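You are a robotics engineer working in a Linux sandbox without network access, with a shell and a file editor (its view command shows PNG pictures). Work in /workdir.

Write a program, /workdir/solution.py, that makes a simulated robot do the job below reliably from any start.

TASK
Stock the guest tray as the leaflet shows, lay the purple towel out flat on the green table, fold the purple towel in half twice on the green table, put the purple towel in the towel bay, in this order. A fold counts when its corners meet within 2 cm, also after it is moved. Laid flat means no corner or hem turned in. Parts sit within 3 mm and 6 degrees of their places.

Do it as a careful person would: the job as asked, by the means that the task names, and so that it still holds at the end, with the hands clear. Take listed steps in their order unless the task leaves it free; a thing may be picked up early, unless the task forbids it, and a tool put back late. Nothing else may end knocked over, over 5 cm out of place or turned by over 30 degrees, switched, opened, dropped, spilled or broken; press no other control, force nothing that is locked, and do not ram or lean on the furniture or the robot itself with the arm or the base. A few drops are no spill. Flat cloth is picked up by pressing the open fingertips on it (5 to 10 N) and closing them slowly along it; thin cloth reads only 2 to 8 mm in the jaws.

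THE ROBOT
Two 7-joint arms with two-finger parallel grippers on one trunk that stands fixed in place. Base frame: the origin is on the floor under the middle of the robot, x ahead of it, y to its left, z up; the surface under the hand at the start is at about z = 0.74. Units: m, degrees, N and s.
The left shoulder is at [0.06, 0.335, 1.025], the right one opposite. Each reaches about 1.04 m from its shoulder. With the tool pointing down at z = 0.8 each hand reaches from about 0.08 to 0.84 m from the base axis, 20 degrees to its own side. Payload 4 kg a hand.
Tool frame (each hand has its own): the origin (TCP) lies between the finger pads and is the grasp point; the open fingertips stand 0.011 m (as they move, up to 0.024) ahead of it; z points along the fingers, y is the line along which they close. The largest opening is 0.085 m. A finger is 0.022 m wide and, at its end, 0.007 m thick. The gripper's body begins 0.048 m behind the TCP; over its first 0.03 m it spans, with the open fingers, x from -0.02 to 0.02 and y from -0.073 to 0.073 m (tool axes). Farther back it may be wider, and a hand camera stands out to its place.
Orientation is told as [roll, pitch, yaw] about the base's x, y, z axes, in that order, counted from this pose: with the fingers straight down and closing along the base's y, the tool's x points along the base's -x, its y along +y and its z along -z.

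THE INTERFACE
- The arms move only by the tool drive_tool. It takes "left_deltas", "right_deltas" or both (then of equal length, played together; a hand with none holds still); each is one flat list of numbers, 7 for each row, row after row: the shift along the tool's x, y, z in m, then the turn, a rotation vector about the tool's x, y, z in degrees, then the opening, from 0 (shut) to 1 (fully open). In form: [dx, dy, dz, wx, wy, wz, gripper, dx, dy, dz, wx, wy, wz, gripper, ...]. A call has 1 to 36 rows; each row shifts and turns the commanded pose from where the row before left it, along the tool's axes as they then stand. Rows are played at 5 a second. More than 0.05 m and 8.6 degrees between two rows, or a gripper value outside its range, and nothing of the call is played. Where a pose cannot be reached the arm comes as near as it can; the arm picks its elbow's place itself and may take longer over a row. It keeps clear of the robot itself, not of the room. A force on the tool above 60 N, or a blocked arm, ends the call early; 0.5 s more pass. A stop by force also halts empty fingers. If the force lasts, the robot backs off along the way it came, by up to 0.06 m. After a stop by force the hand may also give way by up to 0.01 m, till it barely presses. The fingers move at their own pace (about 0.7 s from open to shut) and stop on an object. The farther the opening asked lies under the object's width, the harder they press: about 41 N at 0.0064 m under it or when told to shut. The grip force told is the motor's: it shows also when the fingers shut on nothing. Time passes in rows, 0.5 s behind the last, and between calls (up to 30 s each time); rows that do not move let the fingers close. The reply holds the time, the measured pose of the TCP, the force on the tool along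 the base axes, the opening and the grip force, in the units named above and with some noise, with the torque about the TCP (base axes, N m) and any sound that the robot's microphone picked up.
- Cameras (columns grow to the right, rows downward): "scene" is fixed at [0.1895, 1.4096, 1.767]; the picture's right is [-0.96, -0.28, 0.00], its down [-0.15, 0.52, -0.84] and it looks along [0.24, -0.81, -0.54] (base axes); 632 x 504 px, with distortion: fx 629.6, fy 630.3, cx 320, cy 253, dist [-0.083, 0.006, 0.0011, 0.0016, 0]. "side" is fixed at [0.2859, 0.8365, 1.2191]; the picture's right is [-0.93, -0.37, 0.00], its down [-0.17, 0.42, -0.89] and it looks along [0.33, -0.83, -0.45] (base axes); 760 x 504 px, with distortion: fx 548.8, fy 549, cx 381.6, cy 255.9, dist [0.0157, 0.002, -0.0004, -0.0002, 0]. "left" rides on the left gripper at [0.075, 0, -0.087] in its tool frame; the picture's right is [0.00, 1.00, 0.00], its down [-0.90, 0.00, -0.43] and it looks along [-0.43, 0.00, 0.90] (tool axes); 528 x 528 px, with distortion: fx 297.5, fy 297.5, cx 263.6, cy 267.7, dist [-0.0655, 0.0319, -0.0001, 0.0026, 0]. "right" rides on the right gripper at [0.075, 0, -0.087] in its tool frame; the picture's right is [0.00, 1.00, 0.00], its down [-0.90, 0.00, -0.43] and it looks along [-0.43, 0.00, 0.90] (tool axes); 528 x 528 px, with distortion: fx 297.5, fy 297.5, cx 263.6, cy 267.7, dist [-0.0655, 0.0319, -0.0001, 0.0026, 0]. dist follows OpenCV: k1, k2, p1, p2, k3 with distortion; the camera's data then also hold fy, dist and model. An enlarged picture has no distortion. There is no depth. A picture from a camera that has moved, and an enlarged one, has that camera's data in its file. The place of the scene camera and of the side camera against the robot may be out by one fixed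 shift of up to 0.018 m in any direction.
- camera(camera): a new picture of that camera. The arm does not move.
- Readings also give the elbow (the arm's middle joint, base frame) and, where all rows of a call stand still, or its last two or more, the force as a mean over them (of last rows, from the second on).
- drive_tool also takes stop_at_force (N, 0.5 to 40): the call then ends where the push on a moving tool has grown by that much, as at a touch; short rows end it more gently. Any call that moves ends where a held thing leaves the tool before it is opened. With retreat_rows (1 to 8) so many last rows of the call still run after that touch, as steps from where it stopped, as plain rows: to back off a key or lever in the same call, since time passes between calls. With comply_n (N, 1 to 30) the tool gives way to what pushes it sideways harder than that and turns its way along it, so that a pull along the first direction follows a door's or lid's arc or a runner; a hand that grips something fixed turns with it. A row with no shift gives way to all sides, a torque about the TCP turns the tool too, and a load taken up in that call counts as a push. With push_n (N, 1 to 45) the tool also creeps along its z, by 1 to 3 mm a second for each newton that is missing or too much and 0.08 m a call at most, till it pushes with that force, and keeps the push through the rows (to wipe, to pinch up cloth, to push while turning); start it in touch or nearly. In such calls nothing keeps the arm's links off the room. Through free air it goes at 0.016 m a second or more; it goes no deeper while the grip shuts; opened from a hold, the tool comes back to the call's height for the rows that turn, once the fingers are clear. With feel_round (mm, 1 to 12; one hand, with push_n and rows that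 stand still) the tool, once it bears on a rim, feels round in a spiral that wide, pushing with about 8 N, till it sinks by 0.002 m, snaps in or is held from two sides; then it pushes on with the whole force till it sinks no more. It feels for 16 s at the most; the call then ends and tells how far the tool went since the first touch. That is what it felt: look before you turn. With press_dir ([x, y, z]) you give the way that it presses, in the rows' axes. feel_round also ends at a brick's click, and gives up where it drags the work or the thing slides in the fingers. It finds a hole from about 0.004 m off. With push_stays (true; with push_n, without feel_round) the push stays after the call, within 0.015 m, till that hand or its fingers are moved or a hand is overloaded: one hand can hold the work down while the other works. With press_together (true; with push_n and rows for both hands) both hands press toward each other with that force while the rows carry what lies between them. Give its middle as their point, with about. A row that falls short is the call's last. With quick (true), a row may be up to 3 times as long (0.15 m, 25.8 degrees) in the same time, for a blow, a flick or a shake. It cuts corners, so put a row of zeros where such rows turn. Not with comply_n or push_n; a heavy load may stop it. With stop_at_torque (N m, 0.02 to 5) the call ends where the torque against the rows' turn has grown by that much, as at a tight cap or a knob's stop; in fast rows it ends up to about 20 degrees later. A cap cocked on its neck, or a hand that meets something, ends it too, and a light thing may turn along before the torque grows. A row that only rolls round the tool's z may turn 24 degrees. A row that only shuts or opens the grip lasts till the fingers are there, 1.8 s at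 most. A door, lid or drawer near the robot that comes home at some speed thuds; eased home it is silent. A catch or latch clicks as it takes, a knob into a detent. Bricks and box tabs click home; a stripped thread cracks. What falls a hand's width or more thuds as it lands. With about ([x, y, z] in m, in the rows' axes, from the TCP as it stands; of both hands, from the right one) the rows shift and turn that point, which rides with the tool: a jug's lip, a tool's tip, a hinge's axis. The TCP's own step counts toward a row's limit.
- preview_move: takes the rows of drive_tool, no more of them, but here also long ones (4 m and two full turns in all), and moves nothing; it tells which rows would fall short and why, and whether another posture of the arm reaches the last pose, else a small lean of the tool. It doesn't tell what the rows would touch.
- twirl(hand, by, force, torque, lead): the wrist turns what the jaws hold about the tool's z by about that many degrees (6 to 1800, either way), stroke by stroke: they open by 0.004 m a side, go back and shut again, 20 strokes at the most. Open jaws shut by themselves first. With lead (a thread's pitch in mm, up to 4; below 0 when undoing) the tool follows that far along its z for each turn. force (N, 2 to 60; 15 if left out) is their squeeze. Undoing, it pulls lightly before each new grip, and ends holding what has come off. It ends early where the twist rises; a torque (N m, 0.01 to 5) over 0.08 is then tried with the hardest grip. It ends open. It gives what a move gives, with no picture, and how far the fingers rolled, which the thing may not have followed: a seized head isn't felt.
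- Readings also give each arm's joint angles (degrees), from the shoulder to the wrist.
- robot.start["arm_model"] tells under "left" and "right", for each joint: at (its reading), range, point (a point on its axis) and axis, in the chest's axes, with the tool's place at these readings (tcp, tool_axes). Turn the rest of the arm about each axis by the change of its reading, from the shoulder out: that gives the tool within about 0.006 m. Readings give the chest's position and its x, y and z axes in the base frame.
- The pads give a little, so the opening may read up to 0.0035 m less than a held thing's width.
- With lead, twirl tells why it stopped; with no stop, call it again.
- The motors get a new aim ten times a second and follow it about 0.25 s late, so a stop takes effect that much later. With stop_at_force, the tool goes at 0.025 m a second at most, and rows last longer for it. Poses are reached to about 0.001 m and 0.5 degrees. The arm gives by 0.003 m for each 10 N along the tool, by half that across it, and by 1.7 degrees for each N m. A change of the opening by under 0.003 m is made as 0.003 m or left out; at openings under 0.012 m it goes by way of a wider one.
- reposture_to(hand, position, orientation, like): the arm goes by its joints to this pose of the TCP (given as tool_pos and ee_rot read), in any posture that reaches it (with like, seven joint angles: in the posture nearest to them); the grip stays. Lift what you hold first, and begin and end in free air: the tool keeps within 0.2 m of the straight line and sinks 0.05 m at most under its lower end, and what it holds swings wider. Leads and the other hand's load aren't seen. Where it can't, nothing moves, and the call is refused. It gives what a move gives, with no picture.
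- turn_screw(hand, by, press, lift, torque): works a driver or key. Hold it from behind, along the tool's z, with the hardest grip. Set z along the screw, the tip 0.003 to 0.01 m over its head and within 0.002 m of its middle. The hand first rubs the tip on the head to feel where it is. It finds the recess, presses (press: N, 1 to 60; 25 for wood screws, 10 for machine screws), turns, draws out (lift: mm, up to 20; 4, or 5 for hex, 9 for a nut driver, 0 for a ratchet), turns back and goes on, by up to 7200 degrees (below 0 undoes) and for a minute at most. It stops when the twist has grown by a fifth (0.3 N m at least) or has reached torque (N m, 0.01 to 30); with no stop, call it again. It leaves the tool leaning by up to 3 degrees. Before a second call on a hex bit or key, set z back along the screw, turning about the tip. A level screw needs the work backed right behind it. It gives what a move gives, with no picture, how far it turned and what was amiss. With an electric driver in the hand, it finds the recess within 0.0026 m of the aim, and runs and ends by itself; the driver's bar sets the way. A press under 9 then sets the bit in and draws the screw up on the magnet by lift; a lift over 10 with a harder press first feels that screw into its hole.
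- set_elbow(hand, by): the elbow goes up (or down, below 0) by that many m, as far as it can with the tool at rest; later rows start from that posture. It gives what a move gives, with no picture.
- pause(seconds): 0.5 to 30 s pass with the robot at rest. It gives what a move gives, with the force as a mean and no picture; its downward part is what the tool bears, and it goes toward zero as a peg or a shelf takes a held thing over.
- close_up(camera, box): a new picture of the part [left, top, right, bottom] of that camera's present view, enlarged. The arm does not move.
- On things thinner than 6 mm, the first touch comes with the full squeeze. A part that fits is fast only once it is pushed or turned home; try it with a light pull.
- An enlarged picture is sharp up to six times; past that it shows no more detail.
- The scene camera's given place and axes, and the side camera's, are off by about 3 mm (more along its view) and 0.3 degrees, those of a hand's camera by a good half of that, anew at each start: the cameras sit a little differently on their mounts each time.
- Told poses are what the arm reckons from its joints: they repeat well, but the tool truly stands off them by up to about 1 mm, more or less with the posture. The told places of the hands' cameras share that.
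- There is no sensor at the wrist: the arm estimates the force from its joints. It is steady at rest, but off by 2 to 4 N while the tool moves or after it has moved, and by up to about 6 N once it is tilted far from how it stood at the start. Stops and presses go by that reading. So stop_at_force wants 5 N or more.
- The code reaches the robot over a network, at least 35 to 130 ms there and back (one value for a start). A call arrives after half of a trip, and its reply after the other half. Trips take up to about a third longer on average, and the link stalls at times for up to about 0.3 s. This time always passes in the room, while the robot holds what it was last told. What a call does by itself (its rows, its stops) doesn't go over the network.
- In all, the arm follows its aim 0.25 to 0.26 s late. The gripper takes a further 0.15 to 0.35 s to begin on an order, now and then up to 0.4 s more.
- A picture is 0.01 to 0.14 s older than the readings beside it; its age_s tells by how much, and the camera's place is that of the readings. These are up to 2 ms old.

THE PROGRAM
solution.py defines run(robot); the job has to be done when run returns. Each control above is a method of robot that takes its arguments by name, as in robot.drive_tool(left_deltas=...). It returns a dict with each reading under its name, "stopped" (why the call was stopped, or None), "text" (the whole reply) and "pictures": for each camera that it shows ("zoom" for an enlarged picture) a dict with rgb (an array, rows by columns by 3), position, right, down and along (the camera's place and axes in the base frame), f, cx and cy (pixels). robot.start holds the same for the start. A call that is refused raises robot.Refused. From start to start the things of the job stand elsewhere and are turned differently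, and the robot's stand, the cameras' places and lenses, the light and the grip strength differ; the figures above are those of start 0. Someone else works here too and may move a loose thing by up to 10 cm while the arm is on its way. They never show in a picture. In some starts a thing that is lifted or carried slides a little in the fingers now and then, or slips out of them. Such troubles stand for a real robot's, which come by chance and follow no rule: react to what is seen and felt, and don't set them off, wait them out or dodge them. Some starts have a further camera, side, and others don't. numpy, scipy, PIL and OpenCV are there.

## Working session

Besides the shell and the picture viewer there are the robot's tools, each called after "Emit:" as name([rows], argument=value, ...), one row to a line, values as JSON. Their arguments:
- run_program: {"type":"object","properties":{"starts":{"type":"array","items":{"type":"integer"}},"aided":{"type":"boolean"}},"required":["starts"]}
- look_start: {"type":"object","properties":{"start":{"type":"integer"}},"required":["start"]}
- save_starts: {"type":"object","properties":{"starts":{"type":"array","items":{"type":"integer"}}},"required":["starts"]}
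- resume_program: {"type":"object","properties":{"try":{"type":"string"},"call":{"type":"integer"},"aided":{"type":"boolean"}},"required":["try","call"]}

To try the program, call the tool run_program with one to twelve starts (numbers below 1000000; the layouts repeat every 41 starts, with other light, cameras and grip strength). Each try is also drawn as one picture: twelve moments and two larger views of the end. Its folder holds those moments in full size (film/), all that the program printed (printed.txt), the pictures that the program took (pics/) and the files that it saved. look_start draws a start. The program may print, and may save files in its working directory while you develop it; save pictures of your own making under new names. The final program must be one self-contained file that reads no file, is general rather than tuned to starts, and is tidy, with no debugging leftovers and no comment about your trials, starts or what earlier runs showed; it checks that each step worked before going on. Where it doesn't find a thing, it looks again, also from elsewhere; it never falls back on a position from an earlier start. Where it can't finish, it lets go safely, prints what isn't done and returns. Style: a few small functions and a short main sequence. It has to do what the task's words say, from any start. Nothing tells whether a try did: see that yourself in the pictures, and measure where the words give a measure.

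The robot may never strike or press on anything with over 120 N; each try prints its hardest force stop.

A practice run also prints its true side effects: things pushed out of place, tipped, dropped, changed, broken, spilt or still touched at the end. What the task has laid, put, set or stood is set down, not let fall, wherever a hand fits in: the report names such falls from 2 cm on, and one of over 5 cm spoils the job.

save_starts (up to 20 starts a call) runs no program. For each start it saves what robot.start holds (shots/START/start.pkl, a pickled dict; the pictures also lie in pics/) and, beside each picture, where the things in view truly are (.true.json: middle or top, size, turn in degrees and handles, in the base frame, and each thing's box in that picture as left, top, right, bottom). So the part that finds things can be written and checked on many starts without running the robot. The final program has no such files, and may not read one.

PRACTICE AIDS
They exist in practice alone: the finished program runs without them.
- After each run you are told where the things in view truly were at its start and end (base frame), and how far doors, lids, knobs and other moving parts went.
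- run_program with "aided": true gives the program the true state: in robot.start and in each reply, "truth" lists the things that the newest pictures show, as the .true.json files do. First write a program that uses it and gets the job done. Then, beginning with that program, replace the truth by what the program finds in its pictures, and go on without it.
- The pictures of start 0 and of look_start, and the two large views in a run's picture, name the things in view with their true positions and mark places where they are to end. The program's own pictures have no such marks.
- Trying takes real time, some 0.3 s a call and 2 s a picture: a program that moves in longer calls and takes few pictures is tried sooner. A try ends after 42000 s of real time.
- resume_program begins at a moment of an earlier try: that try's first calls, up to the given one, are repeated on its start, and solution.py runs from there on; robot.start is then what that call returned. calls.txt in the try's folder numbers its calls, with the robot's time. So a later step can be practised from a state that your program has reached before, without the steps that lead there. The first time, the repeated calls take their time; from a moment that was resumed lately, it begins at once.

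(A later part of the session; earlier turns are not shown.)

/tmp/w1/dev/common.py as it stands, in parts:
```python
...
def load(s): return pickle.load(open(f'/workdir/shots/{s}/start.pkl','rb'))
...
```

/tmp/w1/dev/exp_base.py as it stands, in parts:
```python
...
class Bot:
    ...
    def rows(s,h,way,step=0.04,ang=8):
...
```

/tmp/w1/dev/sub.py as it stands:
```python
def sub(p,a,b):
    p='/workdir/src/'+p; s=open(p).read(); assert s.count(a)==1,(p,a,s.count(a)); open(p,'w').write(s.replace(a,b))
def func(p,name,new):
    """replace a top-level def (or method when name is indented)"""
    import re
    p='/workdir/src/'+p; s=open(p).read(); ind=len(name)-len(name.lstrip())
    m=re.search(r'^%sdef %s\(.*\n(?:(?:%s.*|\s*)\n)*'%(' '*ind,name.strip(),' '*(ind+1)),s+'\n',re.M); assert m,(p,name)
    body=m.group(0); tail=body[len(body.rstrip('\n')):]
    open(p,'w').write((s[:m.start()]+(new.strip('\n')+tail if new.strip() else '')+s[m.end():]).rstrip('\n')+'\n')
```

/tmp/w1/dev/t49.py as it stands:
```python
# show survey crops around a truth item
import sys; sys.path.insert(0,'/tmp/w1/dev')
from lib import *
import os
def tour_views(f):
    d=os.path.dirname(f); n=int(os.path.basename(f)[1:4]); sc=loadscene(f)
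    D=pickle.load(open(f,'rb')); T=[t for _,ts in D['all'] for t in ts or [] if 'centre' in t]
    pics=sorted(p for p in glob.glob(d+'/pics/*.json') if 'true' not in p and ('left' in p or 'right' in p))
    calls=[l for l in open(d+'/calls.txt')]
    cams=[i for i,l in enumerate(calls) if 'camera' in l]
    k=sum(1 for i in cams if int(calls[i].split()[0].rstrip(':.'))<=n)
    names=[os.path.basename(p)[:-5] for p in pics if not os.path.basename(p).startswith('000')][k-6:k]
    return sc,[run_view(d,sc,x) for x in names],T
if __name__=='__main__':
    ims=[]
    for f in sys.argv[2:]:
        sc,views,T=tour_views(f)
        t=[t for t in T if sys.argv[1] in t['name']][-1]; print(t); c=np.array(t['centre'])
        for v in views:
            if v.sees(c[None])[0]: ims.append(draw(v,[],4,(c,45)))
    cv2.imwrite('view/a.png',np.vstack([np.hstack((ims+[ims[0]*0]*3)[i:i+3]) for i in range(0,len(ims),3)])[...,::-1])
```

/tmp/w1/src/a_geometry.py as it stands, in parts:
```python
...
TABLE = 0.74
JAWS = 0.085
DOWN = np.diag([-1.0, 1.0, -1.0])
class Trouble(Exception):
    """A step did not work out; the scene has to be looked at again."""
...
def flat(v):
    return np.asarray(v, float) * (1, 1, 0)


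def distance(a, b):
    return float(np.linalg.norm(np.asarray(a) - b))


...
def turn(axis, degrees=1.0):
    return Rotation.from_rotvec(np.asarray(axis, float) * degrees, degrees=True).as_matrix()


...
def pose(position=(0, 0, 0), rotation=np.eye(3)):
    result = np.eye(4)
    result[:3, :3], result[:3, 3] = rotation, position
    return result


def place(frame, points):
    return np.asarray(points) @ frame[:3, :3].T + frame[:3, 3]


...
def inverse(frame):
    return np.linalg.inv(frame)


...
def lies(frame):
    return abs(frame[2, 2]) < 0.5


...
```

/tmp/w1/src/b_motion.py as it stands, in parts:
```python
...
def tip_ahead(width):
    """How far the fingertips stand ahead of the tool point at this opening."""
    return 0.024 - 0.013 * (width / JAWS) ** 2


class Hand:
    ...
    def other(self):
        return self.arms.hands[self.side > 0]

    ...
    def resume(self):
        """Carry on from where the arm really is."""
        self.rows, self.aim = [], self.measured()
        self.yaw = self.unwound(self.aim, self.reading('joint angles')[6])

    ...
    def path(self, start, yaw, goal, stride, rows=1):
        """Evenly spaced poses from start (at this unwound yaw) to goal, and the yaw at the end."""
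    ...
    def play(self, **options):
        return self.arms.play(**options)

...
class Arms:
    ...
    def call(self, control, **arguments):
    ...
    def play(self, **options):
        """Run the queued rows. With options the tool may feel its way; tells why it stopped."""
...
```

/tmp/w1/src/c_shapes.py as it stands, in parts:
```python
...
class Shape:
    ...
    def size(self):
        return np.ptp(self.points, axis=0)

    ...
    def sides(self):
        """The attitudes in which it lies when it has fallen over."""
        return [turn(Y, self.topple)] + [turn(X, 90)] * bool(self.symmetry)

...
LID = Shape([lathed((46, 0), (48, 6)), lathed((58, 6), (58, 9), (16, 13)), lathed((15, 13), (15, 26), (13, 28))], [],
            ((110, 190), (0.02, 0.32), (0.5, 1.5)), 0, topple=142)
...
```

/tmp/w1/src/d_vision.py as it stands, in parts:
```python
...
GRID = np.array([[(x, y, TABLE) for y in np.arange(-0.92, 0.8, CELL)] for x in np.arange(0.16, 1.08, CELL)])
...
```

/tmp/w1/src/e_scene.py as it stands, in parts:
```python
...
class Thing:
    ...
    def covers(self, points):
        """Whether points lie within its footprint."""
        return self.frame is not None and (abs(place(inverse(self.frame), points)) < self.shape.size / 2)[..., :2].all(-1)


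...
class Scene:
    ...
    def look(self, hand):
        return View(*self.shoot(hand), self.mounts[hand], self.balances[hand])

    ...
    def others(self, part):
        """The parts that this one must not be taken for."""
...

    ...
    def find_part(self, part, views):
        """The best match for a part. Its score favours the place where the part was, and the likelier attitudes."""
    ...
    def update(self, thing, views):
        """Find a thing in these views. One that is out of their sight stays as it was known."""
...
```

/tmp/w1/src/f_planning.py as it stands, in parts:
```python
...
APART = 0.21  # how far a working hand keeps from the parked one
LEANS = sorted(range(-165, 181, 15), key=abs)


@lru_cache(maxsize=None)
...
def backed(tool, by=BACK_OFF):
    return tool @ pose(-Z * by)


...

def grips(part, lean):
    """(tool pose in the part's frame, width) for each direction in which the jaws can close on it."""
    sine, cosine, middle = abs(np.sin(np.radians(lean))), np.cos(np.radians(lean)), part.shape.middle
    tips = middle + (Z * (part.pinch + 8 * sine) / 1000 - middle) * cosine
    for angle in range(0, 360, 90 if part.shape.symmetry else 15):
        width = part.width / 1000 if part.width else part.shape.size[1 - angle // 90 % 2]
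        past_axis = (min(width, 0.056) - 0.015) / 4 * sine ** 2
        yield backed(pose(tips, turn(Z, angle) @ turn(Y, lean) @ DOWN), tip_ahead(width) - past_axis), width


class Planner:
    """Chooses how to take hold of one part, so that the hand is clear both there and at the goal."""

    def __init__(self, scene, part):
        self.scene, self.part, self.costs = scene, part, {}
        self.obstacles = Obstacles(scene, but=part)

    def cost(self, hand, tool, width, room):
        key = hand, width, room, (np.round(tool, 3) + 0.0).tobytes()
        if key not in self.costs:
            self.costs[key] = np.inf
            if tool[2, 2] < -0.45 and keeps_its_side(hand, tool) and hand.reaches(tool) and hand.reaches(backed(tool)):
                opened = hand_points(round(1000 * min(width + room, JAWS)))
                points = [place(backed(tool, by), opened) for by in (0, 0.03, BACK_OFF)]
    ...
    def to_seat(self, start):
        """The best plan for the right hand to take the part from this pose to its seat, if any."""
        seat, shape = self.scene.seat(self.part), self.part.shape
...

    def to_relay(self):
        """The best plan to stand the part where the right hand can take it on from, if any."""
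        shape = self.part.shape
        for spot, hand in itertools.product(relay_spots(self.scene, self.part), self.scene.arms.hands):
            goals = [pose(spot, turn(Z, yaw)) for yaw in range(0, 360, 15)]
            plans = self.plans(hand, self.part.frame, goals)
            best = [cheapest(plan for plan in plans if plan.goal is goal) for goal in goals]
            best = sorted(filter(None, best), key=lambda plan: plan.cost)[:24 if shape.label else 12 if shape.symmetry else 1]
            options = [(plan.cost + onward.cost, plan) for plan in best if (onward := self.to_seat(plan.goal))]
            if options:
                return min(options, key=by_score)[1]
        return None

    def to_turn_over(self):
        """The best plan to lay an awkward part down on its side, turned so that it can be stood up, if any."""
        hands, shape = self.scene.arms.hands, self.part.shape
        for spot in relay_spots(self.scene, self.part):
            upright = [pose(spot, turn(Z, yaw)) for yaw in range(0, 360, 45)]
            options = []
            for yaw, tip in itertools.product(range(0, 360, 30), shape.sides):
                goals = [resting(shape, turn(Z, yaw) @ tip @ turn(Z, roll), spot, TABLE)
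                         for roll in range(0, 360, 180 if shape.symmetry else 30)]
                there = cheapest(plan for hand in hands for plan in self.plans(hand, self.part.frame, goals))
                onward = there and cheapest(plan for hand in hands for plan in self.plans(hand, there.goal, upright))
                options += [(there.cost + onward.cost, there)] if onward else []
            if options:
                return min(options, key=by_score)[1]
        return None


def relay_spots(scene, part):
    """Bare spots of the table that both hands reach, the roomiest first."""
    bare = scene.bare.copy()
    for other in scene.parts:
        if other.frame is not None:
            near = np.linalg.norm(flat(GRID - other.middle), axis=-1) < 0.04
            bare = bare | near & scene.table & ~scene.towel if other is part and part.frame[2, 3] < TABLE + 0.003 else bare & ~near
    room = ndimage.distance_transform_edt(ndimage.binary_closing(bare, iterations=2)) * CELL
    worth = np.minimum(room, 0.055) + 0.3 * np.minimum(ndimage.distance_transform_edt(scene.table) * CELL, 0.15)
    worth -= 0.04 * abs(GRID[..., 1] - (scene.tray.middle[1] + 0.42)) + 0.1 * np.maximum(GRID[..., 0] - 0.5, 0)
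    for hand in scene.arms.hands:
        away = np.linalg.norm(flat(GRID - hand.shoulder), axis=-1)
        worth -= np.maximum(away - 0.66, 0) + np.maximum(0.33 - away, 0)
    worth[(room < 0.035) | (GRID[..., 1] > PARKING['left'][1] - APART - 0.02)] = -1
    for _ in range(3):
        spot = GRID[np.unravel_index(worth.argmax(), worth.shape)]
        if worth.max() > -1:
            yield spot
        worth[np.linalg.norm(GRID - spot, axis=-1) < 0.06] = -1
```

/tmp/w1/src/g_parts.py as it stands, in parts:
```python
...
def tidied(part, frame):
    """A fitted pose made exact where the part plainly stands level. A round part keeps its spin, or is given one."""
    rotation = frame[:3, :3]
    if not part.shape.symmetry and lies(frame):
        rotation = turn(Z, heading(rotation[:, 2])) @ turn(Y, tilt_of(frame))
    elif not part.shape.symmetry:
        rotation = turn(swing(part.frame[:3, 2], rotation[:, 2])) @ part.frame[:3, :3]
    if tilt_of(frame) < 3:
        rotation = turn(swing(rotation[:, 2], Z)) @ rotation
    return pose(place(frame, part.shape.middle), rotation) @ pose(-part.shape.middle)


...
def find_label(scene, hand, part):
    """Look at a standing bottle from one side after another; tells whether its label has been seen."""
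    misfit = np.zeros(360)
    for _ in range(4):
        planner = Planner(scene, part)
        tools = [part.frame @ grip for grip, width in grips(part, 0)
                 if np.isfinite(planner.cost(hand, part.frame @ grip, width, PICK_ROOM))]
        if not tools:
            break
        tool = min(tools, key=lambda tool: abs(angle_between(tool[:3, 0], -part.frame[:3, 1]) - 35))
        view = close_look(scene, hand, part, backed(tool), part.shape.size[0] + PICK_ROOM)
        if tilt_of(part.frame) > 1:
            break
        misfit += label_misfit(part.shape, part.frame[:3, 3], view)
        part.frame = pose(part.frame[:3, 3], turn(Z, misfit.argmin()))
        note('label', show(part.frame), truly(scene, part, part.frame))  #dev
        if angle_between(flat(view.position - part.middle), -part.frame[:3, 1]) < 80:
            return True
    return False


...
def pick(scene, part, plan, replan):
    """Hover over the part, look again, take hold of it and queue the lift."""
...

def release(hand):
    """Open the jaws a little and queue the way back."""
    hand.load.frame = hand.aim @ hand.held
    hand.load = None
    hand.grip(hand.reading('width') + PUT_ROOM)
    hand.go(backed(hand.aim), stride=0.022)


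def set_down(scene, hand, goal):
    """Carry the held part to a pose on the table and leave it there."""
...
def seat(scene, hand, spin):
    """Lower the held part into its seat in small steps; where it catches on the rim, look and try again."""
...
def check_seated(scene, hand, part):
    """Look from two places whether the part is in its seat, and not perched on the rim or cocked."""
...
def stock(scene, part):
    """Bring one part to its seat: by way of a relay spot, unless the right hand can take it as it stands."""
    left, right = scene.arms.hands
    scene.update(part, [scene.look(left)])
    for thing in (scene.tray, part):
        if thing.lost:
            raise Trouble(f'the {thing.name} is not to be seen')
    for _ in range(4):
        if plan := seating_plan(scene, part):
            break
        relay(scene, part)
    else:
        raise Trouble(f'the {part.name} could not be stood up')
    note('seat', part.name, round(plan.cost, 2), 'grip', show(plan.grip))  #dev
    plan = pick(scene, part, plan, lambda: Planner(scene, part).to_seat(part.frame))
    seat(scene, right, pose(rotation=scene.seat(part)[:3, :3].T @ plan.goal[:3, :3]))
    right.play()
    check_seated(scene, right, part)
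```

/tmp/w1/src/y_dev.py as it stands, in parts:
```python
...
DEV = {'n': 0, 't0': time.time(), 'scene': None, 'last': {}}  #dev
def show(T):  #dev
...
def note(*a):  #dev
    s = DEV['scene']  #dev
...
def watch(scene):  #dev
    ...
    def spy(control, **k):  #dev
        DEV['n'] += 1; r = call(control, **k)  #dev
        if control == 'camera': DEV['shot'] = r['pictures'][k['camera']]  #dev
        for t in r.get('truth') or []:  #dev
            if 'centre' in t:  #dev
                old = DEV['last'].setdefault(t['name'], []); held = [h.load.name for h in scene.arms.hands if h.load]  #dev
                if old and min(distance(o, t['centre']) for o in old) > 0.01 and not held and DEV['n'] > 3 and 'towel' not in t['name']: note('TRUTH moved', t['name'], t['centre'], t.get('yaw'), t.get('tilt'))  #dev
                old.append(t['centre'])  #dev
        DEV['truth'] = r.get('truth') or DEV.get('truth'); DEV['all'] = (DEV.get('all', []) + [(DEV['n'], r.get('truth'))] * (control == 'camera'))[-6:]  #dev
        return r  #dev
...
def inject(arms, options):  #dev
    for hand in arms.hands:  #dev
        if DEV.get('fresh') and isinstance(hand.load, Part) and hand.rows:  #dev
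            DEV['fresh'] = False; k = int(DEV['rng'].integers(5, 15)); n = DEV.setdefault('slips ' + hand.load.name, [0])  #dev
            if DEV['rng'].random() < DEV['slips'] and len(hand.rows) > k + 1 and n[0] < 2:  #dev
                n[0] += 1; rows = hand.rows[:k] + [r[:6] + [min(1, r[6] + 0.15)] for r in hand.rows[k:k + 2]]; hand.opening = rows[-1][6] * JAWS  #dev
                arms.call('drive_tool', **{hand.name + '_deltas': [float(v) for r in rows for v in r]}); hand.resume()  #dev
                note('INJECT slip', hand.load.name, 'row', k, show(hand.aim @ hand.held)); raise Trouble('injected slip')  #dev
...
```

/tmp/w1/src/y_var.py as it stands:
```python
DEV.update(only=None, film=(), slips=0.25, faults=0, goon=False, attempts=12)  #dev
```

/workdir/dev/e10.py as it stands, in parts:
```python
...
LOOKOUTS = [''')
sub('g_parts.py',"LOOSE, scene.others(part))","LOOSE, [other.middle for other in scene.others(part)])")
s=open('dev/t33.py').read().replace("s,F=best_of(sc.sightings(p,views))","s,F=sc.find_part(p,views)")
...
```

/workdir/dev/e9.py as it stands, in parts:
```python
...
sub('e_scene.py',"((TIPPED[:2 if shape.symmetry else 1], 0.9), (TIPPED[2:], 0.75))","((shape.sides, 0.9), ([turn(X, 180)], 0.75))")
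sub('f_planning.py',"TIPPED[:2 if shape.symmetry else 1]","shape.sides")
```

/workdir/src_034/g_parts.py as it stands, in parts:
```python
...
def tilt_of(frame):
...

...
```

```bash
cd /workdir && cat > dev/e11.py <<'EOF'
import sys; sys.path.insert(0,'dev')
from sub import *
sub('f_planning.py','''LEANS = sorted(range(-165, 181, 15), key=abs)
''','''LEANS = sorted(range(-165, 181, 15), key=abs)
RIGHTING = pose(0.023 * X, turn(Y, 60)) @ pose(-0.023 * X)  # a lid that is let go leaning like this tips onto its foot
''')
func('f_planning.py','grips','''
def grips(part, lean):
    """(tool pose in the part's frame, width) for each direction in which the jaws can close on it."""
    sine, cosine, middle = abs(np.sin(np.radians(lean))), np.cos(np.radians(lean)), part.shape.middle
    tips = middle + (Z * (part.pinch + 8 * sine) / 1000 - middle) * cosine
    for angle in range(0, 360, 90 if part.shape.symmetry else 15):
        width = part.width / 1000 if part.width else part.shape.size[1 - angle // 90 % 2]
        past_axis = (min(width, 0.056) - 0.015) / 4 * sine ** 2
        if part.shape is LID and abs(lean) > 60:  # by its rim instead of its knob
            tips, width, past_axis = 0.0075 * Z, LID.size[0], 0.008
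        yield backed(pose(tips, turn(Z, angle) @ turn(Y, lean) @ DOWN), tip_ahead(width) - past_axis), width


def standing(shape, start, spot, step):
    """The poses in which a part that comes from this pose can be let go, so that it stands on a spot."""
    lean = RIGHTING if shape is LID and tilt_of(start) > 60 else np.eye(4)
    return [pose(spot, turn(Z, yaw)) @ lean for yaw in range(0, 360, step)]


def settled(shape, frame):
    """Where a part comes to rest that is let go in this pose."""
    return frame @ inverse(RIGHTING) if shape is LID and 45 < tilt_of(frame) < 75 else frame
''')
sub('f_planning.py',"goals = [pose(spot, turn(Z, yaw)) for yaw in range(0, 360, 15)]","goals = standing(shape, self.part.frame, spot, 15)")
sub('f_planning.py',"self.to_seat(plan.goal))]","self.to_seat(settled(shape, plan.goal)))]")
sub('f_planning.py',"            upright = [pose(spot, turn(Z, yaw)) for yaw in range(0, 360, 45)]\n","            upright = standing(shape, pose(spot, shape.sides[0]), spot, 45)\n")
sub('g_parts.py',"if not part.shape.symmetry and lies(frame):","if not part.shape.symmetry and 45 < tilt_of(frame) < 160:")
sub('g_parts.py',"""    release(hand)
    part.frame = goal
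""","""    release(hand)
    part.frame = settled(part.shape, goal)
""")
func('g_parts.py','relay','''
def relay_plan(scene, part):
    planner = Planner(scene, part)
    return planner.to_relay() or (planner.to_turn_over() if tilt_of(part.frame) > 45 else None)


def relay(scene, part):
    """Stand a part where the right hand can take it on from, or lay it so that it can be stood up, or clear a neighbour away."""
    near = [other for other in scene.others(part) if not other.seated and distance(other.middle, part.middle) < 0.12]
    for each in [part] + sorted(near, key=lambda other: distance(other.middle, part.middle)):
        if plan := relay_plan(scene, each):
            note('relay', each.name, plan.hand.name, round(plan.cost, 2), show(plan.goal), 'grip', show(plan.grip))  #dev
            plan = pick(scene, each, plan, lambda: relay_plan(scene, each))
            return set_down(scene, plan.hand, plan.goal)
    part.lost = True
    raise Trouble(f'neither hand can get at the {part.name}')
''')
sub('g_parts.py',"""    left, right = scene.arms.hands
    scene.update(part, [scene.look(left)])
""","")
sub('g_parts.py',"""    seat(scene, right, pose(rotation=scene.seat(part)[:3, :3].T @ plan.goal[:3, :3]))
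    right.play()
    check_seated(scene, right, part)""","""    seat(scene, plan.hand, pose(rotation=scene.seat(part)[:3, :3].T @ plan.goal[:3, :3]))
    plan.hand.play()
    check_seated(scene, plan.hand, part)""")
sub('g_parts.py',"    for _ in range(4):\n        if plan := seating_plan","    for _ in range(5):\n        if plan := seating_plan")
EOF
python3 dev/e11.py && cat > dev/t54.py <<'EOF'
# plan for a fallen part, using the offline survey
import sys; sys.path.insert(0,'dev')
from t49 import *
for f in sys.argv[2:]:
    sc,views,T=tour_views(f); p=[p for p in sc.parts if sys.argv[1] in p.name][0]; p.lost=True
    t0=time.time(); s,F=sc.find_part(p,views); p.frame=F; p.lost=False; p.frame=tidied(p,F); print(f,round(s,2),show(p.frame),p.middle,round(time.time()-t0))
    for step in range(4):
        near = [o for o in sc.others(p) if not o.seated and distance(o.middle, p.middle) < 0.12]
        for each in [p]+sorted(near,key=lambda o:distance(o.middle,p.middle)):
            t0=time.time(); plan=relay_plan(sc,each)
            print('  ',each.name,plan and (plan.hand.name,round(plan.cost,2),'goal',show(plan.goal),'pick',show(each.frame@plan.grip),'put',show(plan.goal@plan.grip)),round(time.time()-t0),flush=True)
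            if plan: each.frame=settled(each.shape,plan.goal); break
        if not plan or tilt_of(p.frame)<1: break
EOF
python3 dev/t54.py lid runs/042_start22/s065.pkl runs/042_start29/s094.pkl; tail -n +9 /tmp/first.out
```

```text
runs/042_start22/s065.pkl 0.71 [374.87 174.7  773.02] yaw -6.74 tilt 142.75 [0.3665 0.1757 0.7619] 6
   lid ('left', np.float64(11.63), 'goal', '[ 356.   -104.62  766.05] yaw -53.77 tilt 142.00', 'pick', '[372.43 177.49 776.52] yaw -32.44 tilt 162.07', 'put', '[ 356.   -101.39  770.  ] yaw -90.00 tilt 172.00') 3
   lid ('right', np.float64(7.82), 'goal', '[560.    99.5  759.92] yaw 90.00 tilt 60.00', 'pick', '[353.51 -94.27 767.89] yaw 94.84 tilt 141.11', 'put', '[562.49  99.13 770.42] yaw 84.62 tilt 132.73') 1
runs/042_start29/s094.pkl 0.66 [331.73 388.81 772.52] yaw 119.82 tilt 143.53 [0.3359 0.3816 0.7613] 16
   lid ('left', np.float64(6.08), 'goal', '[ 397.02 -135.11  759.92] yaw -105.00 tilt 60.00', 'pick', '[337.02 379.57 774.27] yaw -60.18 tilt 141.47', 'put', '[ 397.16 -134.59  770.7 ] yaw -105.00 tilt 135.00') 0
037_start27/s011.pkl tray 0.90 | boar 0.76 | cup 0.69 17s | lid 0.83 | toot 0.83 | toot 0.83 | soap 0.83 | soap 0.93 | sham 0.65 | body 0.75
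036_start3/s011.pkl tray 0.83 | boar 0.71 | cup 0.85 | lid 0.76 | toot 0.79 | toot 0.81 | soap 0.82 | soap 0.92 | sham 0.78 | body 0.78
036_start7/s011.pkl tray 0.90 | boar 0.69 | cup 0.83 | lid 0.78 | toot 0.81 | toot 0.79 | soap 0.84 | soap 0.95 | sham 0.76 | body 0.79
037_start26/s011.pkl tray 0.90 | boar 0.69 | cup 0.82 | lid 0.83 | toot 0.82 | toot 0.85 | soap 0.86 | soap 0.89 | sham 0.74 | body 0.78
040_start30/s014.pkl tray 0.88 | boar 0.68 | cup 0.80 | lid 0.81 | toot 0.79 | toot 0.79 | soap 0.84 | soap 0.94 | sham 0.70 | body 0.77
```

```bash
cd /workdir && cat > dev/e12.py <<'EOF'
import sys; sys.path.insert(0,'dev')
from sub import *
sub('f_planning.py','''    bare = scene.bare.copy()
    for other in scene.parts:
        if other.frame is not None:
            near = np.linalg.norm(flat(GRID - other.middle), axis=-1) < 0.04
            bare = bare | near & scene.table & ~scene.towel if other is part and part.frame[2, 3] < TABLE + 0.003 else bare & ~near
''','''    def around(thing):
        return np.linalg.norm(flat(GRID - thing.middle), axis=-1) < 0.04

    bare = scene.bare | around(part) & scene.table & ~scene.towel
    for other in scene.parts:
        bare &= other is part or other.frame is None or ~around(other)
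    for thing in (scene.tray, scene.board):
        bare &= ~np.asarray(thing.covers(GRID))
''')
sub('y_dev.py','''            if DEV['rng'].random() < DEV['slips'] and''','''            if DEV.get('flip') and hand.load.shape is LID and n[0] < 4 and not DEV.get('flipped') and len(hand.rows) > k + 1 and DEV['rng'].random() < 0.7:  #dev
                n[0] += 1; k = int(DEV['rng'].integers(4, len(hand.rows) - 1)); g = hand.rows[k][6]; rows = hand.rows[:k] + [[0, 0, -0.02, 0, 0, 0, g]] * 2 + [[0, 0, 0, 0, 8.5, 0, g]] * 9 + [[0, 0, 0, 0, 0, 0, 0.9]] * 4 + [[0, 0, 0, 0, -8.5, 0, 0.9]] * 9; hand.opening = 0.9 * JAWS  #dev
                for i in range(0, len(rows), 36): arms.call('drive_tool', **{hand.name + '_deltas': [float(v) for r in rows[i:i + 36] for v in r]})  #dev
                hand.resume(); note('INJECT flip', hand.name, 'row', k, show(hand.aim @ hand.held)); raise Trouble('injected slip')  #dev
            if DEV['rng'].random() < DEV['slips'] and''')
sub('y_dev.py','''                old.append(t['centre'])  #dev''','''                old.append(t['centre'])  #dev
                if 'lid' in t['name'] and t.get('tilt', 0) > 100: DEV['flipped'] = True  #dev''')
EOF
python3 dev/e12.py && echo "DEV.update(only=('cup','lid'), film=(), slips=0, flip=True, faults=0, goon=False, attempts=9)  #dev" > src/y_var.py && ./build.sh && python3 dev/t54.py lid runs/042_start22/s065.pkl; tail -n +14 /tmp/first.out
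```

```text
1993 solution.py
runs/042_start22/s065.pkl 0.71 [374.87 174.7  773.02] yaw -6.74 tilt 142.75 [0.3665 0.1757 0.7619] 5
   lid ('left', np.float64(11.63), 'goal', '[ 356.   -104.62  766.05] yaw -53.77 tilt 142.00', 'pick', '[372.43 177.49 776.52] yaw -32.44 tilt 162.07', 'put', '[ 356.   -101.39  770.  ] yaw -90.00 tilt 172.00') 2
   lid ('right', np.float64(7.83), 'goal', '[353.02 -84.89 759.92] yaw 105.00 tilt 60.00', 'pick', '[353.51 -94.27 767.89] yaw 94.84 tilt 141.11', 'put', '[355.52 -84.61 770.42] yaw 99.62 tilt 132.73') 1
040_start34/s014.pkl tray 0.88 | boar 0.69 | cup 0.78 | lid 0.81 | toot 0.84 | toot 0.79 | soap 0.86 | soap 0.93 | sham 0.69 | body 0.78
040_start35/s014.pkl tray 0.84 | boar 0.71 | cup 0.76 | lid 0.81 | toot 0.80 | toot 0.79 | soap 0.82 | soap 0.95 | sham 0.73 | body 0.75
037_start36/s011.pkl tray 0.88 | boar 0.75 | cup 0.81 !!! 8mm t9/0 | lid 0.76 | toot 0.83 | toot 0.79 | soap 0.81 | soap 0.94 | sham 0.78 | body 0.84
```

```bash
cd /workdir && python3 - <<'EOF'
import sys; sys.path.insert(0,'dev')
from sub import *
sub('f_planning.py','''    bare = scene.bare | around(part) & scene.table & ~scene.towel
''','''    on_table = place(part.frame, part.shape.points)[:, 2].min() < TABLE + 0.003
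    bare = scene.bare | around(part) & scene.table & ~scene.towel & on_table
''')
EOF
./build.sh
```

```text
1994 solution.py
```

Emit:
run_program(starts=[32,37,38,4,5,8,24], aided=true)

```text
start 32: the program ran to its end; ended at 425 s after 218 calls; force stops 0; side effects: guest lid was dropped, not set down; picture: runs/043_start32/film.png
truly, at the start (base frame, m): guest tray middle [0.493, -0.419, 0.753], turned 20.0 degrees; green rinsing cup middle [0.503, 0.411, 0.784], turned -99.0 degrees; green cup lid middle [0.337, 0.44, 0.761], turned 85.0 degrees; shampoo bottle middle [0.565, 0.286, 0.79], turned -99.0 degrees; body wash bottle middle [0.495, 0.296, 0.79], turned -99.0 degrees; white soap dish middle [0.306, 0.298, 0.756], turned -124.0 degrees; yellow soap bar middle [0.418, 0.323, 0.759], turned -99.0 degrees; toothbrush box middle [0.59, 0.419, 0.827], turned -99.0 degrees; toothbrush box middle [0.581, 0.359, 0.827], turned -99.0 degrees; purple towel middle [0.488, -0.018, 0.754], its own corners [[0.629, 0.089, 0.743], [0.389, 0.165, 0.744], [0.359, -0.125, 0.743], [0.55, -0.199, 0.758]], 62% lying open; green table top [0.67, 0.0, 0.74], turned -90.0 degrees; towel bay top [0.516, -0.485, 0.745], turned 20.0 degrees; grey parts board middle [0.46, 0.362, 0.753], turned -99.0 degrees; leaflet middle [0.825, -0.069, 0.873], turned -84.0 degrees
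truly, at the end (base frame, m): guest tray middle [0.493, -0.419, 0.753], turned 20.0 degrees; green rinsing cup middle [0.39, -0.313, 0.791], turned -123.0 degrees; green cup lid middle [0.39, -0.312, 0.836], turned 3.0 degrees; shampoo bottle middle [0.565, 0.286, 0.79], turned -99.0 degrees; body wash bottle middle [0.495, 0.296, 0.79], turned -99.0 degrees; white soap dish middle [0.306, 0.298, 0.756], turned -125.0 degrees; yellow soap bar middle [0.418, 0.323, 0.759], turned -99.0 degrees; toothbrush box middle [0.59, 0.419, 0.827], turned -99.0 degrees; toothbrush box middle [0.581, 0.359, 0.827], turned -99.0 degrees; purple towel middle [0.488, -0.018, 0.754], its own corners [[0.629, 0.089, 0.743], [0.389, 0.165, 0.744], [0.359, -0.125, 0.743], [0.55, -0.199, 0.758]], 62% lying open; green table top [0.67, 0.0, 0.74], turned -90.0 degrees; towel bay top [0.516, -0.485, 0.745], turned 20.0 degrees; grey parts board middle [0.46, 0.362, 0.753], turned -99.0 degrees
Trouble: stopped in row 9 (left hand): the held thing left the tool; the commanded pose is now the measured one
Trouble: stopped in row 7 (left hand): the held thing left the tool; the commanded pose is now the measured one
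Trouble: the cup is no longer where it was
Trouble: injected slip
Trouble: injected slip
Trouble: injected slip
Trouble: injected slip

start 37: the program ran to its end; ended at 332 s after 183 calls; force stops 0; side effects: none; picture: runs/043_start37/film.png
truly, at the start (base frame, m): guest tray middle [0.591, -0.457, 0.753], turned -8.0 degrees; green rinsing cup middle [0.574, 0.402, 0.784], turned -99.0 degrees; green cup lid middle [0.402, 0.416, 0.761], turned -91.0 degrees; shampoo bottle middle [0.636, 0.276, 0.79], turned -99.0 degrees; body wash bottle middle [0.567, 0.287, 0.79], turned -99.0 degrees; white soap dish middle [0.376, 0.277, 0.756], turned -89.0 degrees; yellow soap bar middle [0.49, 0.314, 0.759], turned -99.0 degrees; toothbrush box middle [0.661, 0.409, 0.827], turned -99.0 degrees; toothbrush box middle [0.652, 0.35, 0.827], turned -99.0 degrees; purple towel middle [0.53, -0.007, 0.754], its own corners [[0.679, 0.087, 0.743], [0.447, 0.183, 0.744], [0.393, -0.104, 0.743], [0.576, -0.194, 0.758]], 63% lying open; green table top [0.72, 0.0, 0.74], turned -90.0 degrees; towel bay top [0.581, -0.526, 0.745], turned -8.0 degrees; grey parts board middle [0.531, 0.353, 0.753], turned -99.0 degrees
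truly, at the end (base frame, m): guest tray middle [0.592, -0.459, 0.753], turned -8.0 degrees; green rinsing cup middle [0.552, -0.317, 0.791], turned -111.0 degrees; green cup lid middle [0.552, -0.317, 0.836], turned 130.0 degrees; shampoo bottle middle [0.636, 0.276, 0.79], turned -99.0 degrees; body wash bottle middle [0.567, 0.287, 0.79], turned -99.0 degrees; white soap dish middle [0.375, 0.282, 0.756], turned -82.0 degrees; yellow soap bar middle [0.49, 0.314, 0.759], turned -99.0 degrees; toothbrush box middle [0.661, 0.409, 0.827], turned -99.0 degrees; toothbrush box middle [0.652, 0.35, 0.827], turned -99.0 degrees; purple towel middle [0.53, -0.008, 0.754], its own corners [[0.679, 0.087, 0.743], [0.447, 0.183, 0.744], [0.393, -0.104, 0.743], [0.576, -0.194, 0.758]], 63% lying open; green table top [0.72, 0.0, 0.74], turned -90.0 degrees; towel bay top [0.582, -0.528, 0.745], turned -8.0 degrees; grey parts board middle [0.531, 0.353, 0.753], turned -99.0 degrees
truly, parts that move: brown carton left bottom flap turns from 90 (shut) to 0 (open) degrees: 0 at the start, 0 to 0 on the way, 0 at the end; brown carton front bottom flap turns from 90 (shut) to 0 (open) degrees: 0 at the start, 0 to 0 on the way, 0 at the end; brown carton right bottom flap turns from 90 (shut) to 0 (open) degrees: -0 at the start, -0 to -0 on the way, -0 at the end; brown carton back bottom flap turns from 90 (shut) to 0 (open) degrees: 0 at the start, 0 to 0 on the way, 0 at the end
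Trouble: stopped in row 5 (left hand): the held thing left the tool; the commanded pose is now the measured one
Trouble: injected slip
Trouble: injected slip
Trouble: injected slip
Trouble: injected slip

start 38: the program ran to its end; ended at 285 s after 149 calls; force stops 0; side effects: none; picture: runs/043_start38/film.png
truly, at the start (base frame, m): guest tray middle [0.478, -0.4, 0.753], turned -85.0 degrees; green rinsing cup middle [0.506, 0.326, 0.784], turned -90.0 degrees; green cup lid middle [0.416, 0.326, 0.761], turned -90.0 degrees; shampoo bottle middle [0.586, 0.211, 0.79], turned -90.0 degrees; body wash bottle middle [0.322, 0.388, 0.783], turned 103.0 degrees; white soap dish middle [0.327, 0.226, 0.756], turned 54.0 degrees; yellow soap bar middle [0.436, 0.226, 0.759], turned -90.0 degrees; toothbrush box middle [0.591, 0.346, 0.827], turned -90.0 degrees; toothbrush box middle [0.591, 0.286, 0.827], turned -90.0 degrees; purple towel middle [0.471, -0.061, 0.754], its own corners [[0.574, 0.082, 0.743], [0.323, 0.085, 0.744], [0.379, -0.202, 0.743], [0.583, -0.217, 0.758]], 62% lying open; green table top [0.67, -0.05, 0.74], turned -90.0 degrees; towel bay top [0.408, -0.406, 0.745], turned -85.0 degrees; grey parts board middle [0.471, 0.271, 0.753], turned -90.0 degrees; leaflet middle [0.808, -0.073, 0.873], turned -97.0 degrees
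truly, at the end (base frame, m): guest tray middle [0.478, -0.4, 0.753], turned -85.0 degrees; green rinsing cup middle [0.607, -0.326, 0.791], turned -138.0 degrees; green cup lid middle [0.608, -0.326, 0.836], turned -73.0 degrees; shampoo bottle middle [0.586, 0.211, 0.79], turned -90.0 degrees; body wash bottle middle [0.322, 0.388, 0.783], turned 103.0 degrees; white soap dish middle [0.484, 0.125, 0.749], turned 30.0 degrees; yellow soap bar middle [0.527, 0.211, 0.759], turned -90.0 degrees; toothbrush box middle [0.591, 0.346, 0.827], turned -91.0 degrees; toothbrush box middle [0.591, 0.286, 0.827], turned -90.0 degrees; purple towel middle [0.474, -0.06, 0.752], its own corners [[0.578, 0.086, 0.743], [0.323, 0.085, 0.743], [0.38, -0.204, 0.743], [0.594, -0.208, 0.755]], 65% lying open; green table top [0.67, -0.05, 0.74], turned -90.0 degrees; towel bay top [0.408, -0.406, 0.745], turned -85.0 degrees; grey parts board middle [0.471, 0.271, 0.753], turned -90.0 degrees
Trouble: injected slip
Trouble: the lid is no longer where it was
Trouble: stopped in row 18 (right hand): the held thing left the tool; the commanded pose is now the measured one

start 4: the program ran to its end; ended at 460 s after 189 calls; force stops 0; side effects: guest lid was dropped, not set down; picture: runs/043_start4/film.png
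truly, at the start (base frame, m): guest tray middle [0.621, -0.445, 0.753], turned -69.0 degrees; green rinsing cup middle [0.562, 0.339, 0.784], turned -90.0 degrees; green cup lid middle [0.472, 0.338, 0.761], turned -90.0 degrees; shampoo bottle middle [0.642, 0.224, 0.79], turned -90.0 degrees; body wash bottle middle [0.572, 0.224, 0.79], turned -90.0 degrees; white soap dish middle [0.364, 0.195, 0.754], turned -160.0 degrees; yellow soap bar middle [0.492, 0.238, 0.759], turned -90.0 degrees; toothbrush box middle [0.647, 0.359, 0.827], turned -90.0 degrees; toothbrush box middle [0.647, 0.299, 0.827], turned -90.0 degrees; purple towel middle [0.604, -0.063, 0.754], its own corners [[0.746, 0.042, 0.743], [0.507, 0.121, 0.744], [0.474, -0.17, 0.743], [0.664, -0.246, 0.758]], 63% lying open; green table top [0.72, -0.05, 0.74], turned -90.0 degrees; towel bay top [0.556, -0.47, 0.745], turned -69.0 degrees; grey parts board middle [0.527, 0.283, 0.753], turned -90.0 degrees
truly, at the end (base frame, m): guest tray middle [0.621, -0.445, 0.753], turned -69.0 degrees; green rinsing cup middle [0.725, -0.339, 0.791], turned -113.0 degrees; green cup lid middle [0.687, -0.202, 0.755], turned 32.0 degrees; shampoo bottle middle [0.642, 0.224, 0.79], turned -90.0 degrees; body wash bottle middle [0.572, 0.224, 0.79], turned -90.0 degrees; white soap dish middle [0.364, 0.195, 0.754], turned -160.0 degrees; yellow soap bar middle [0.492, 0.238, 0.759], turned -90.0 degrees; toothbrush box middle [0.647, 0.359, 0.827], turned -90.0 degrees; toothbrush box middle [0.647, 0.299, 0.827], turned -90.0 degrees; purple towel middle [0.606, -0.061, 0.755], its own corners [[0.746, 0.042, 0.743], [0.507, 0.121, 0.744], [0.474, -0.17, 0.743], [0.703, -0.187, 0.77]], 63% lying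 open; green table top [0.72, -0.05, 0.74], turned -90.0 degrees; towel bay top [0.556, -0.47, 0.745], turned -69.0 degrees; grey parts board middle [0.527, 0.283, 0.753], turned -90.0 degrees
Trouble: injected slip
Trouble: injected slip
Trouble: injected slip
Trouble: neither hand can get at the lid
Trouble: neither hand can get at the lid
Trouble: neither hand can get at the lid
Trouble: neither hand can get at the lid
Trouble: the lid is no longer where it was
Trouble: neither hand can get at the lid
Stopped (too many attempts). Not done: seat the lid

start 5: the program ran to its end; ended at 585 s after 236 calls; force stops 0; side effects: guest lid was dropped, not set down; picture: runs/043_start5/film.png
truly, at the start (base frame, m): guest tray middle [0.642, -0.515, 0.753], turned 14.0 degrees; green rinsing cup middle [0.568, 0.348, 0.784], turned -94.0 degrees; green cup lid middle [0.478, 0.355, 0.761], turned -94.0 degrees; shampoo bottle middle [0.639, 0.227, 0.79], turned -94.0 degrees; body wash bottle middle [0.569, 0.233, 0.79], turned -94.0 degrees; white soap dish middle [0.376, 0.197, 0.755], turned 112.0 degrees; yellow soap bar middle [0.491, 0.253, 0.759], turned -94.0 degrees; toothbrush box middle [0.654, 0.362, 0.827], turned -94.0 degrees; toothbrush box middle [0.65, 0.302, 0.827], turned -94.0 degrees; purple towel middle [0.581, -0.08, 0.754], its own corners [[0.712, 0.039, 0.743], [0.466, 0.093, 0.744], [0.463, -0.199, 0.743], [0.659, -0.255, 0.758]], 63% lying open; green table top [0.72, -0.05, 0.74], turned -90.0 degrees; towel bay top [0.659, -0.583, 0.745], turned 14.0 degrees; grey parts board middle [0.529, 0.296, 0.753], turned -94.0 degrees
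truly, at the end (base frame, m): guest tray middle [0.642, -0.515, 0.753], turned 14.0 degrees; green rinsing cup middle [0.548, -0.399, 0.791], turned -95.0 degrees; green cup lid middle [0.548, -0.4, 0.836], turned -161.0 degrees; shampoo bottle middle [0.639, 0.227, 0.79], turned -94.0 degrees; body wash bottle middle [0.569, 0.233, 0.79], turned -94.0 degrees; white soap dish middle [0.376, 0.197, 0.755], turned 112.0 degrees; yellow soap bar middle [0.491, 0.254, 0.759], turned -94.0 degrees; toothbrush box middle [0.654, 0.362, 0.827], turned -94.0 degrees; toothbrush box middle [0.65, 0.302, 0.827], turned -94.0 degrees; purple towel middle [0.58, -0.08, 0.754], its own corners [[0.712, 0.039, 0.743], [0.467, 0.093, 0.744], [0.469, -0.204, 0.743], [0.659, -0.256, 0.758]], 63% lying open; green table top [0.72, -0.05, 0.74], turned -90.0 degrees; towel bay top [0.659, -0.583, 0.745], turned 14.0 degrees; grey parts board middle [0.529, 0.296, 0.753], turned -94.0 degrees
truly, parts that move: brown carton front bottom flap turns from 90 (shut) to 0 (open) degrees: 0 at the start, 0 to 0 on the way, 0 at the end
Trouble: injected slip
Trouble: injected slip
Trouble: injected slip
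Trouble: injected slip
Trouble: neither hand can get at the lid
Trouble: neither hand can get at the lid
Trouble: neither hand can get at the lid
Trouble: the lid is no longer where it was

start 8: the program ran to its end; ended at 475 s after 179 calls; force stops 0; side effects: none; picture: runs/043_start8/film.png
truly, at the start (base frame, m): guest tray middle [0.616, -0.453, 0.753], turned -64.0 degrees; green rinsing cup middle [0.541, 0.354, 0.784], turned -84.0 degrees; green cup lid middle [0.364, 0.344, 0.761], turned -94.0 degrees; shampoo bottle middle [0.634, 0.249, 0.79], turned -84.0 degrees; body wash bottle middle [0.564, 0.241, 0.79], turned -84.0 degrees; white soap dish middle [0.398, 0.264, 0.756], turned -7.0 degrees; yellow soap bar middle [0.483, 0.247, 0.759], turned -84.0 degrees; toothbrush box middle [0.624, 0.384, 0.827], turned -84.0 degrees; toothbrush box middle [0.63, 0.324, 0.827], turned -84.0 degrees; purple towel middle [0.608, -0.024, 0.754], its own corners [[0.738, 0.095, 0.743], [0.493, 0.149, 0.744], [0.49, -0.143, 0.743], [0.687, -0.199, 0.758]], 63% lying open; green table top [0.72, -0.05, 0.74], turned -90.0 degrees; towel bay top [0.553, -0.484, 0.745], turned -64.0 degrees; grey parts board middle [0.513, 0.296, 0.753], turned -84.0 degrees; leaflet middle [0.855, 0.059, 0.873], turned -105.0 degrees
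truly, at the end (base frame, m): guest tray middle [0.616, -0.453, 0.753], turned -64.0 degrees; green rinsing cup middle [0.709, -0.337, 0.791], turned -106.0 degrees; green cup lid middle [0.706, -0.339, 0.841], turned -161.0 degrees; shampoo bottle middle [0.634, 0.249, 0.79], turned -84.0 degrees; body wash bottle middle [0.564, 0.241, 0.79], turned -84.0 degrees; white soap dish middle [0.398, 0.264, 0.756], turned -7.0 degrees; yellow soap bar middle [0.483, 0.247, 0.759], turned -84.0 degrees; toothbrush box middle [0.624, 0.384, 0.827], turned -84.0 degrees; toothbrush box middle [0.63, 0.324, 0.827], turned -84.0 degrees; purple towel middle [0.608, -0.024, 0.754], its own corners [[0.738, 0.095, 0.743], [0.493, 0.149, 0.744], [0.49, -0.143, 0.743], [0.687, -0.199, 0.758]], 63% lying open; green table top [0.72, -0.05, 0.74], turned -90.0 degrees; towel bay top [0.553, -0.484, 0.745], turned -64.0 degrees; grey parts board middle [0.513, 0.296, 0.753], turned -84.0 degrees
Trouble: injected slip
Trouble: injected slip
Trouble: neither hand can get at the lid
Trouble: the lid is no longer where it was
Trouble: neither hand can get at the lid
Trouble: neither hand can get at the lid
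Trouble: neither hand can get at the lid
Trouble: the lid is no longer where it was
Trouble: neither hand can get at the lid
Stopped (too many attempts). Not done: seat the lid

start 24: the program ran to its end; ended at 573 s after 200 calls; force stops 0; side effects: none; picture: runs/043_start24/film.png
truly, at the start (base frame, m): guest tray middle [0.671, -0.319, 0.753], turned -96.0 degrees; green rinsing cup middle [0.656, 0.382, 0.784], turned -88.0 degrees; green cup lid middle [0.566, 0.379, 0.761], turned -88.0 degrees; shampoo bottle middle [0.74, 0.269, 0.79], turned -88.0 degrees; body wash bottle middle [0.67, 0.267, 0.79], turned -88.0 degrees; white soap dish middle [0.454, 0.365, 0.754], turned 130.0 degrees; yellow soap bar middle [0.487, 0.259, 0.759], turned 75.0 degrees; toothbrush box middle [0.741, 0.404, 0.827], turned -88.0 degrees; toothbrush box middle [0.742, 0.344, 0.827], turned -88.0 degrees; purple towel middle [0.626, 0.012, 0.754], its own corners [[0.787, 0.085, 0.743], [0.571, 0.213, 0.744], [0.476, -0.063, 0.743], [0.645, -0.178, 0.758]], 63% lying open; green table top [0.82, 0.0, 0.74], turned -90.0 degrees; towel bay top [0.601, -0.311, 0.745], turned -96.0 degrees; grey parts board middle [0.623, 0.326, 0.753], turned -88.0 degrees
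truly, at the end (base frame, m): guest tray middle [0.671, -0.319, 0.753], turned -96.0 degrees; green rinsing cup middle [0.812, -0.272, 0.791], turned -95.0 degrees; green cup lid middle [0.615, -0.041, 0.758], turned -56.0 degrees; shampoo bottle middle [0.74, 0.269, 0.79], turned -88.0 degrees; body wash bottle middle [0.67, 0.267, 0.79], turned -88.0 degrees; white soap dish middle [0.454, 0.365, 0.754], turned 130.0 degrees; yellow soap bar middle [0.487, 0.259, 0.759], turned 75.0 degrees; toothbrush box middle [0.741, 0.404, 0.827], turned -88.0 degrees; toothbrush box middle [0.742, 0.344, 0.827], turned -88.0 degrees; purple towel middle [0.628, 0.01, 0.753], its own corners [[0.788, 0.086, 0.743], [0.575, 0.212, 0.743], [0.474, -0.067, 0.743], [0.648, -0.183, 0.751]], 64% lying open; green table top [0.82, 0.0, 0.74], turned -90.0 degrees; towel bay top [0.601, -0.311, 0.745], turned -96.0 degrees; grey parts board middle [0.623, 0.326, 0.753], turned -88.0 degrees
truly, parts that move: brown carton left bottom flap turns from 90 (shut) to 0 (open) degrees: 0 at the start, 0 to 0 on the way, 0 at the end; brown carton front bottom flap turns from 90 (shut) to 0 (open) degrees: 0 at the start, 0 to 0 on the way, 0 at the end; brown carton back bottom flap turns from 90 (shut) to 0 (open) degrees: 0 at the start, 0 to 0 on the way, 0 at the end; brown carton right bottom flap turns from 90 (shut) to 0 (open) degrees: -0 at the start, -0 to -0 on the way, -0 at the end
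Trouble: injected slip
Trouble: the lid is no longer where it was
Trouble: the lid is no longer where it was
Trouble: the lid is no longer where it was
Trouble: the lid is no longer where it was
Trouble: the lid is no longer where it was
Trouble: the lid is no longer where it was
Trouble: the lid is no longer where it was
Trouble: the lid is no longer where it was
Stopped (too many attempts). Not done: seat the lid
```

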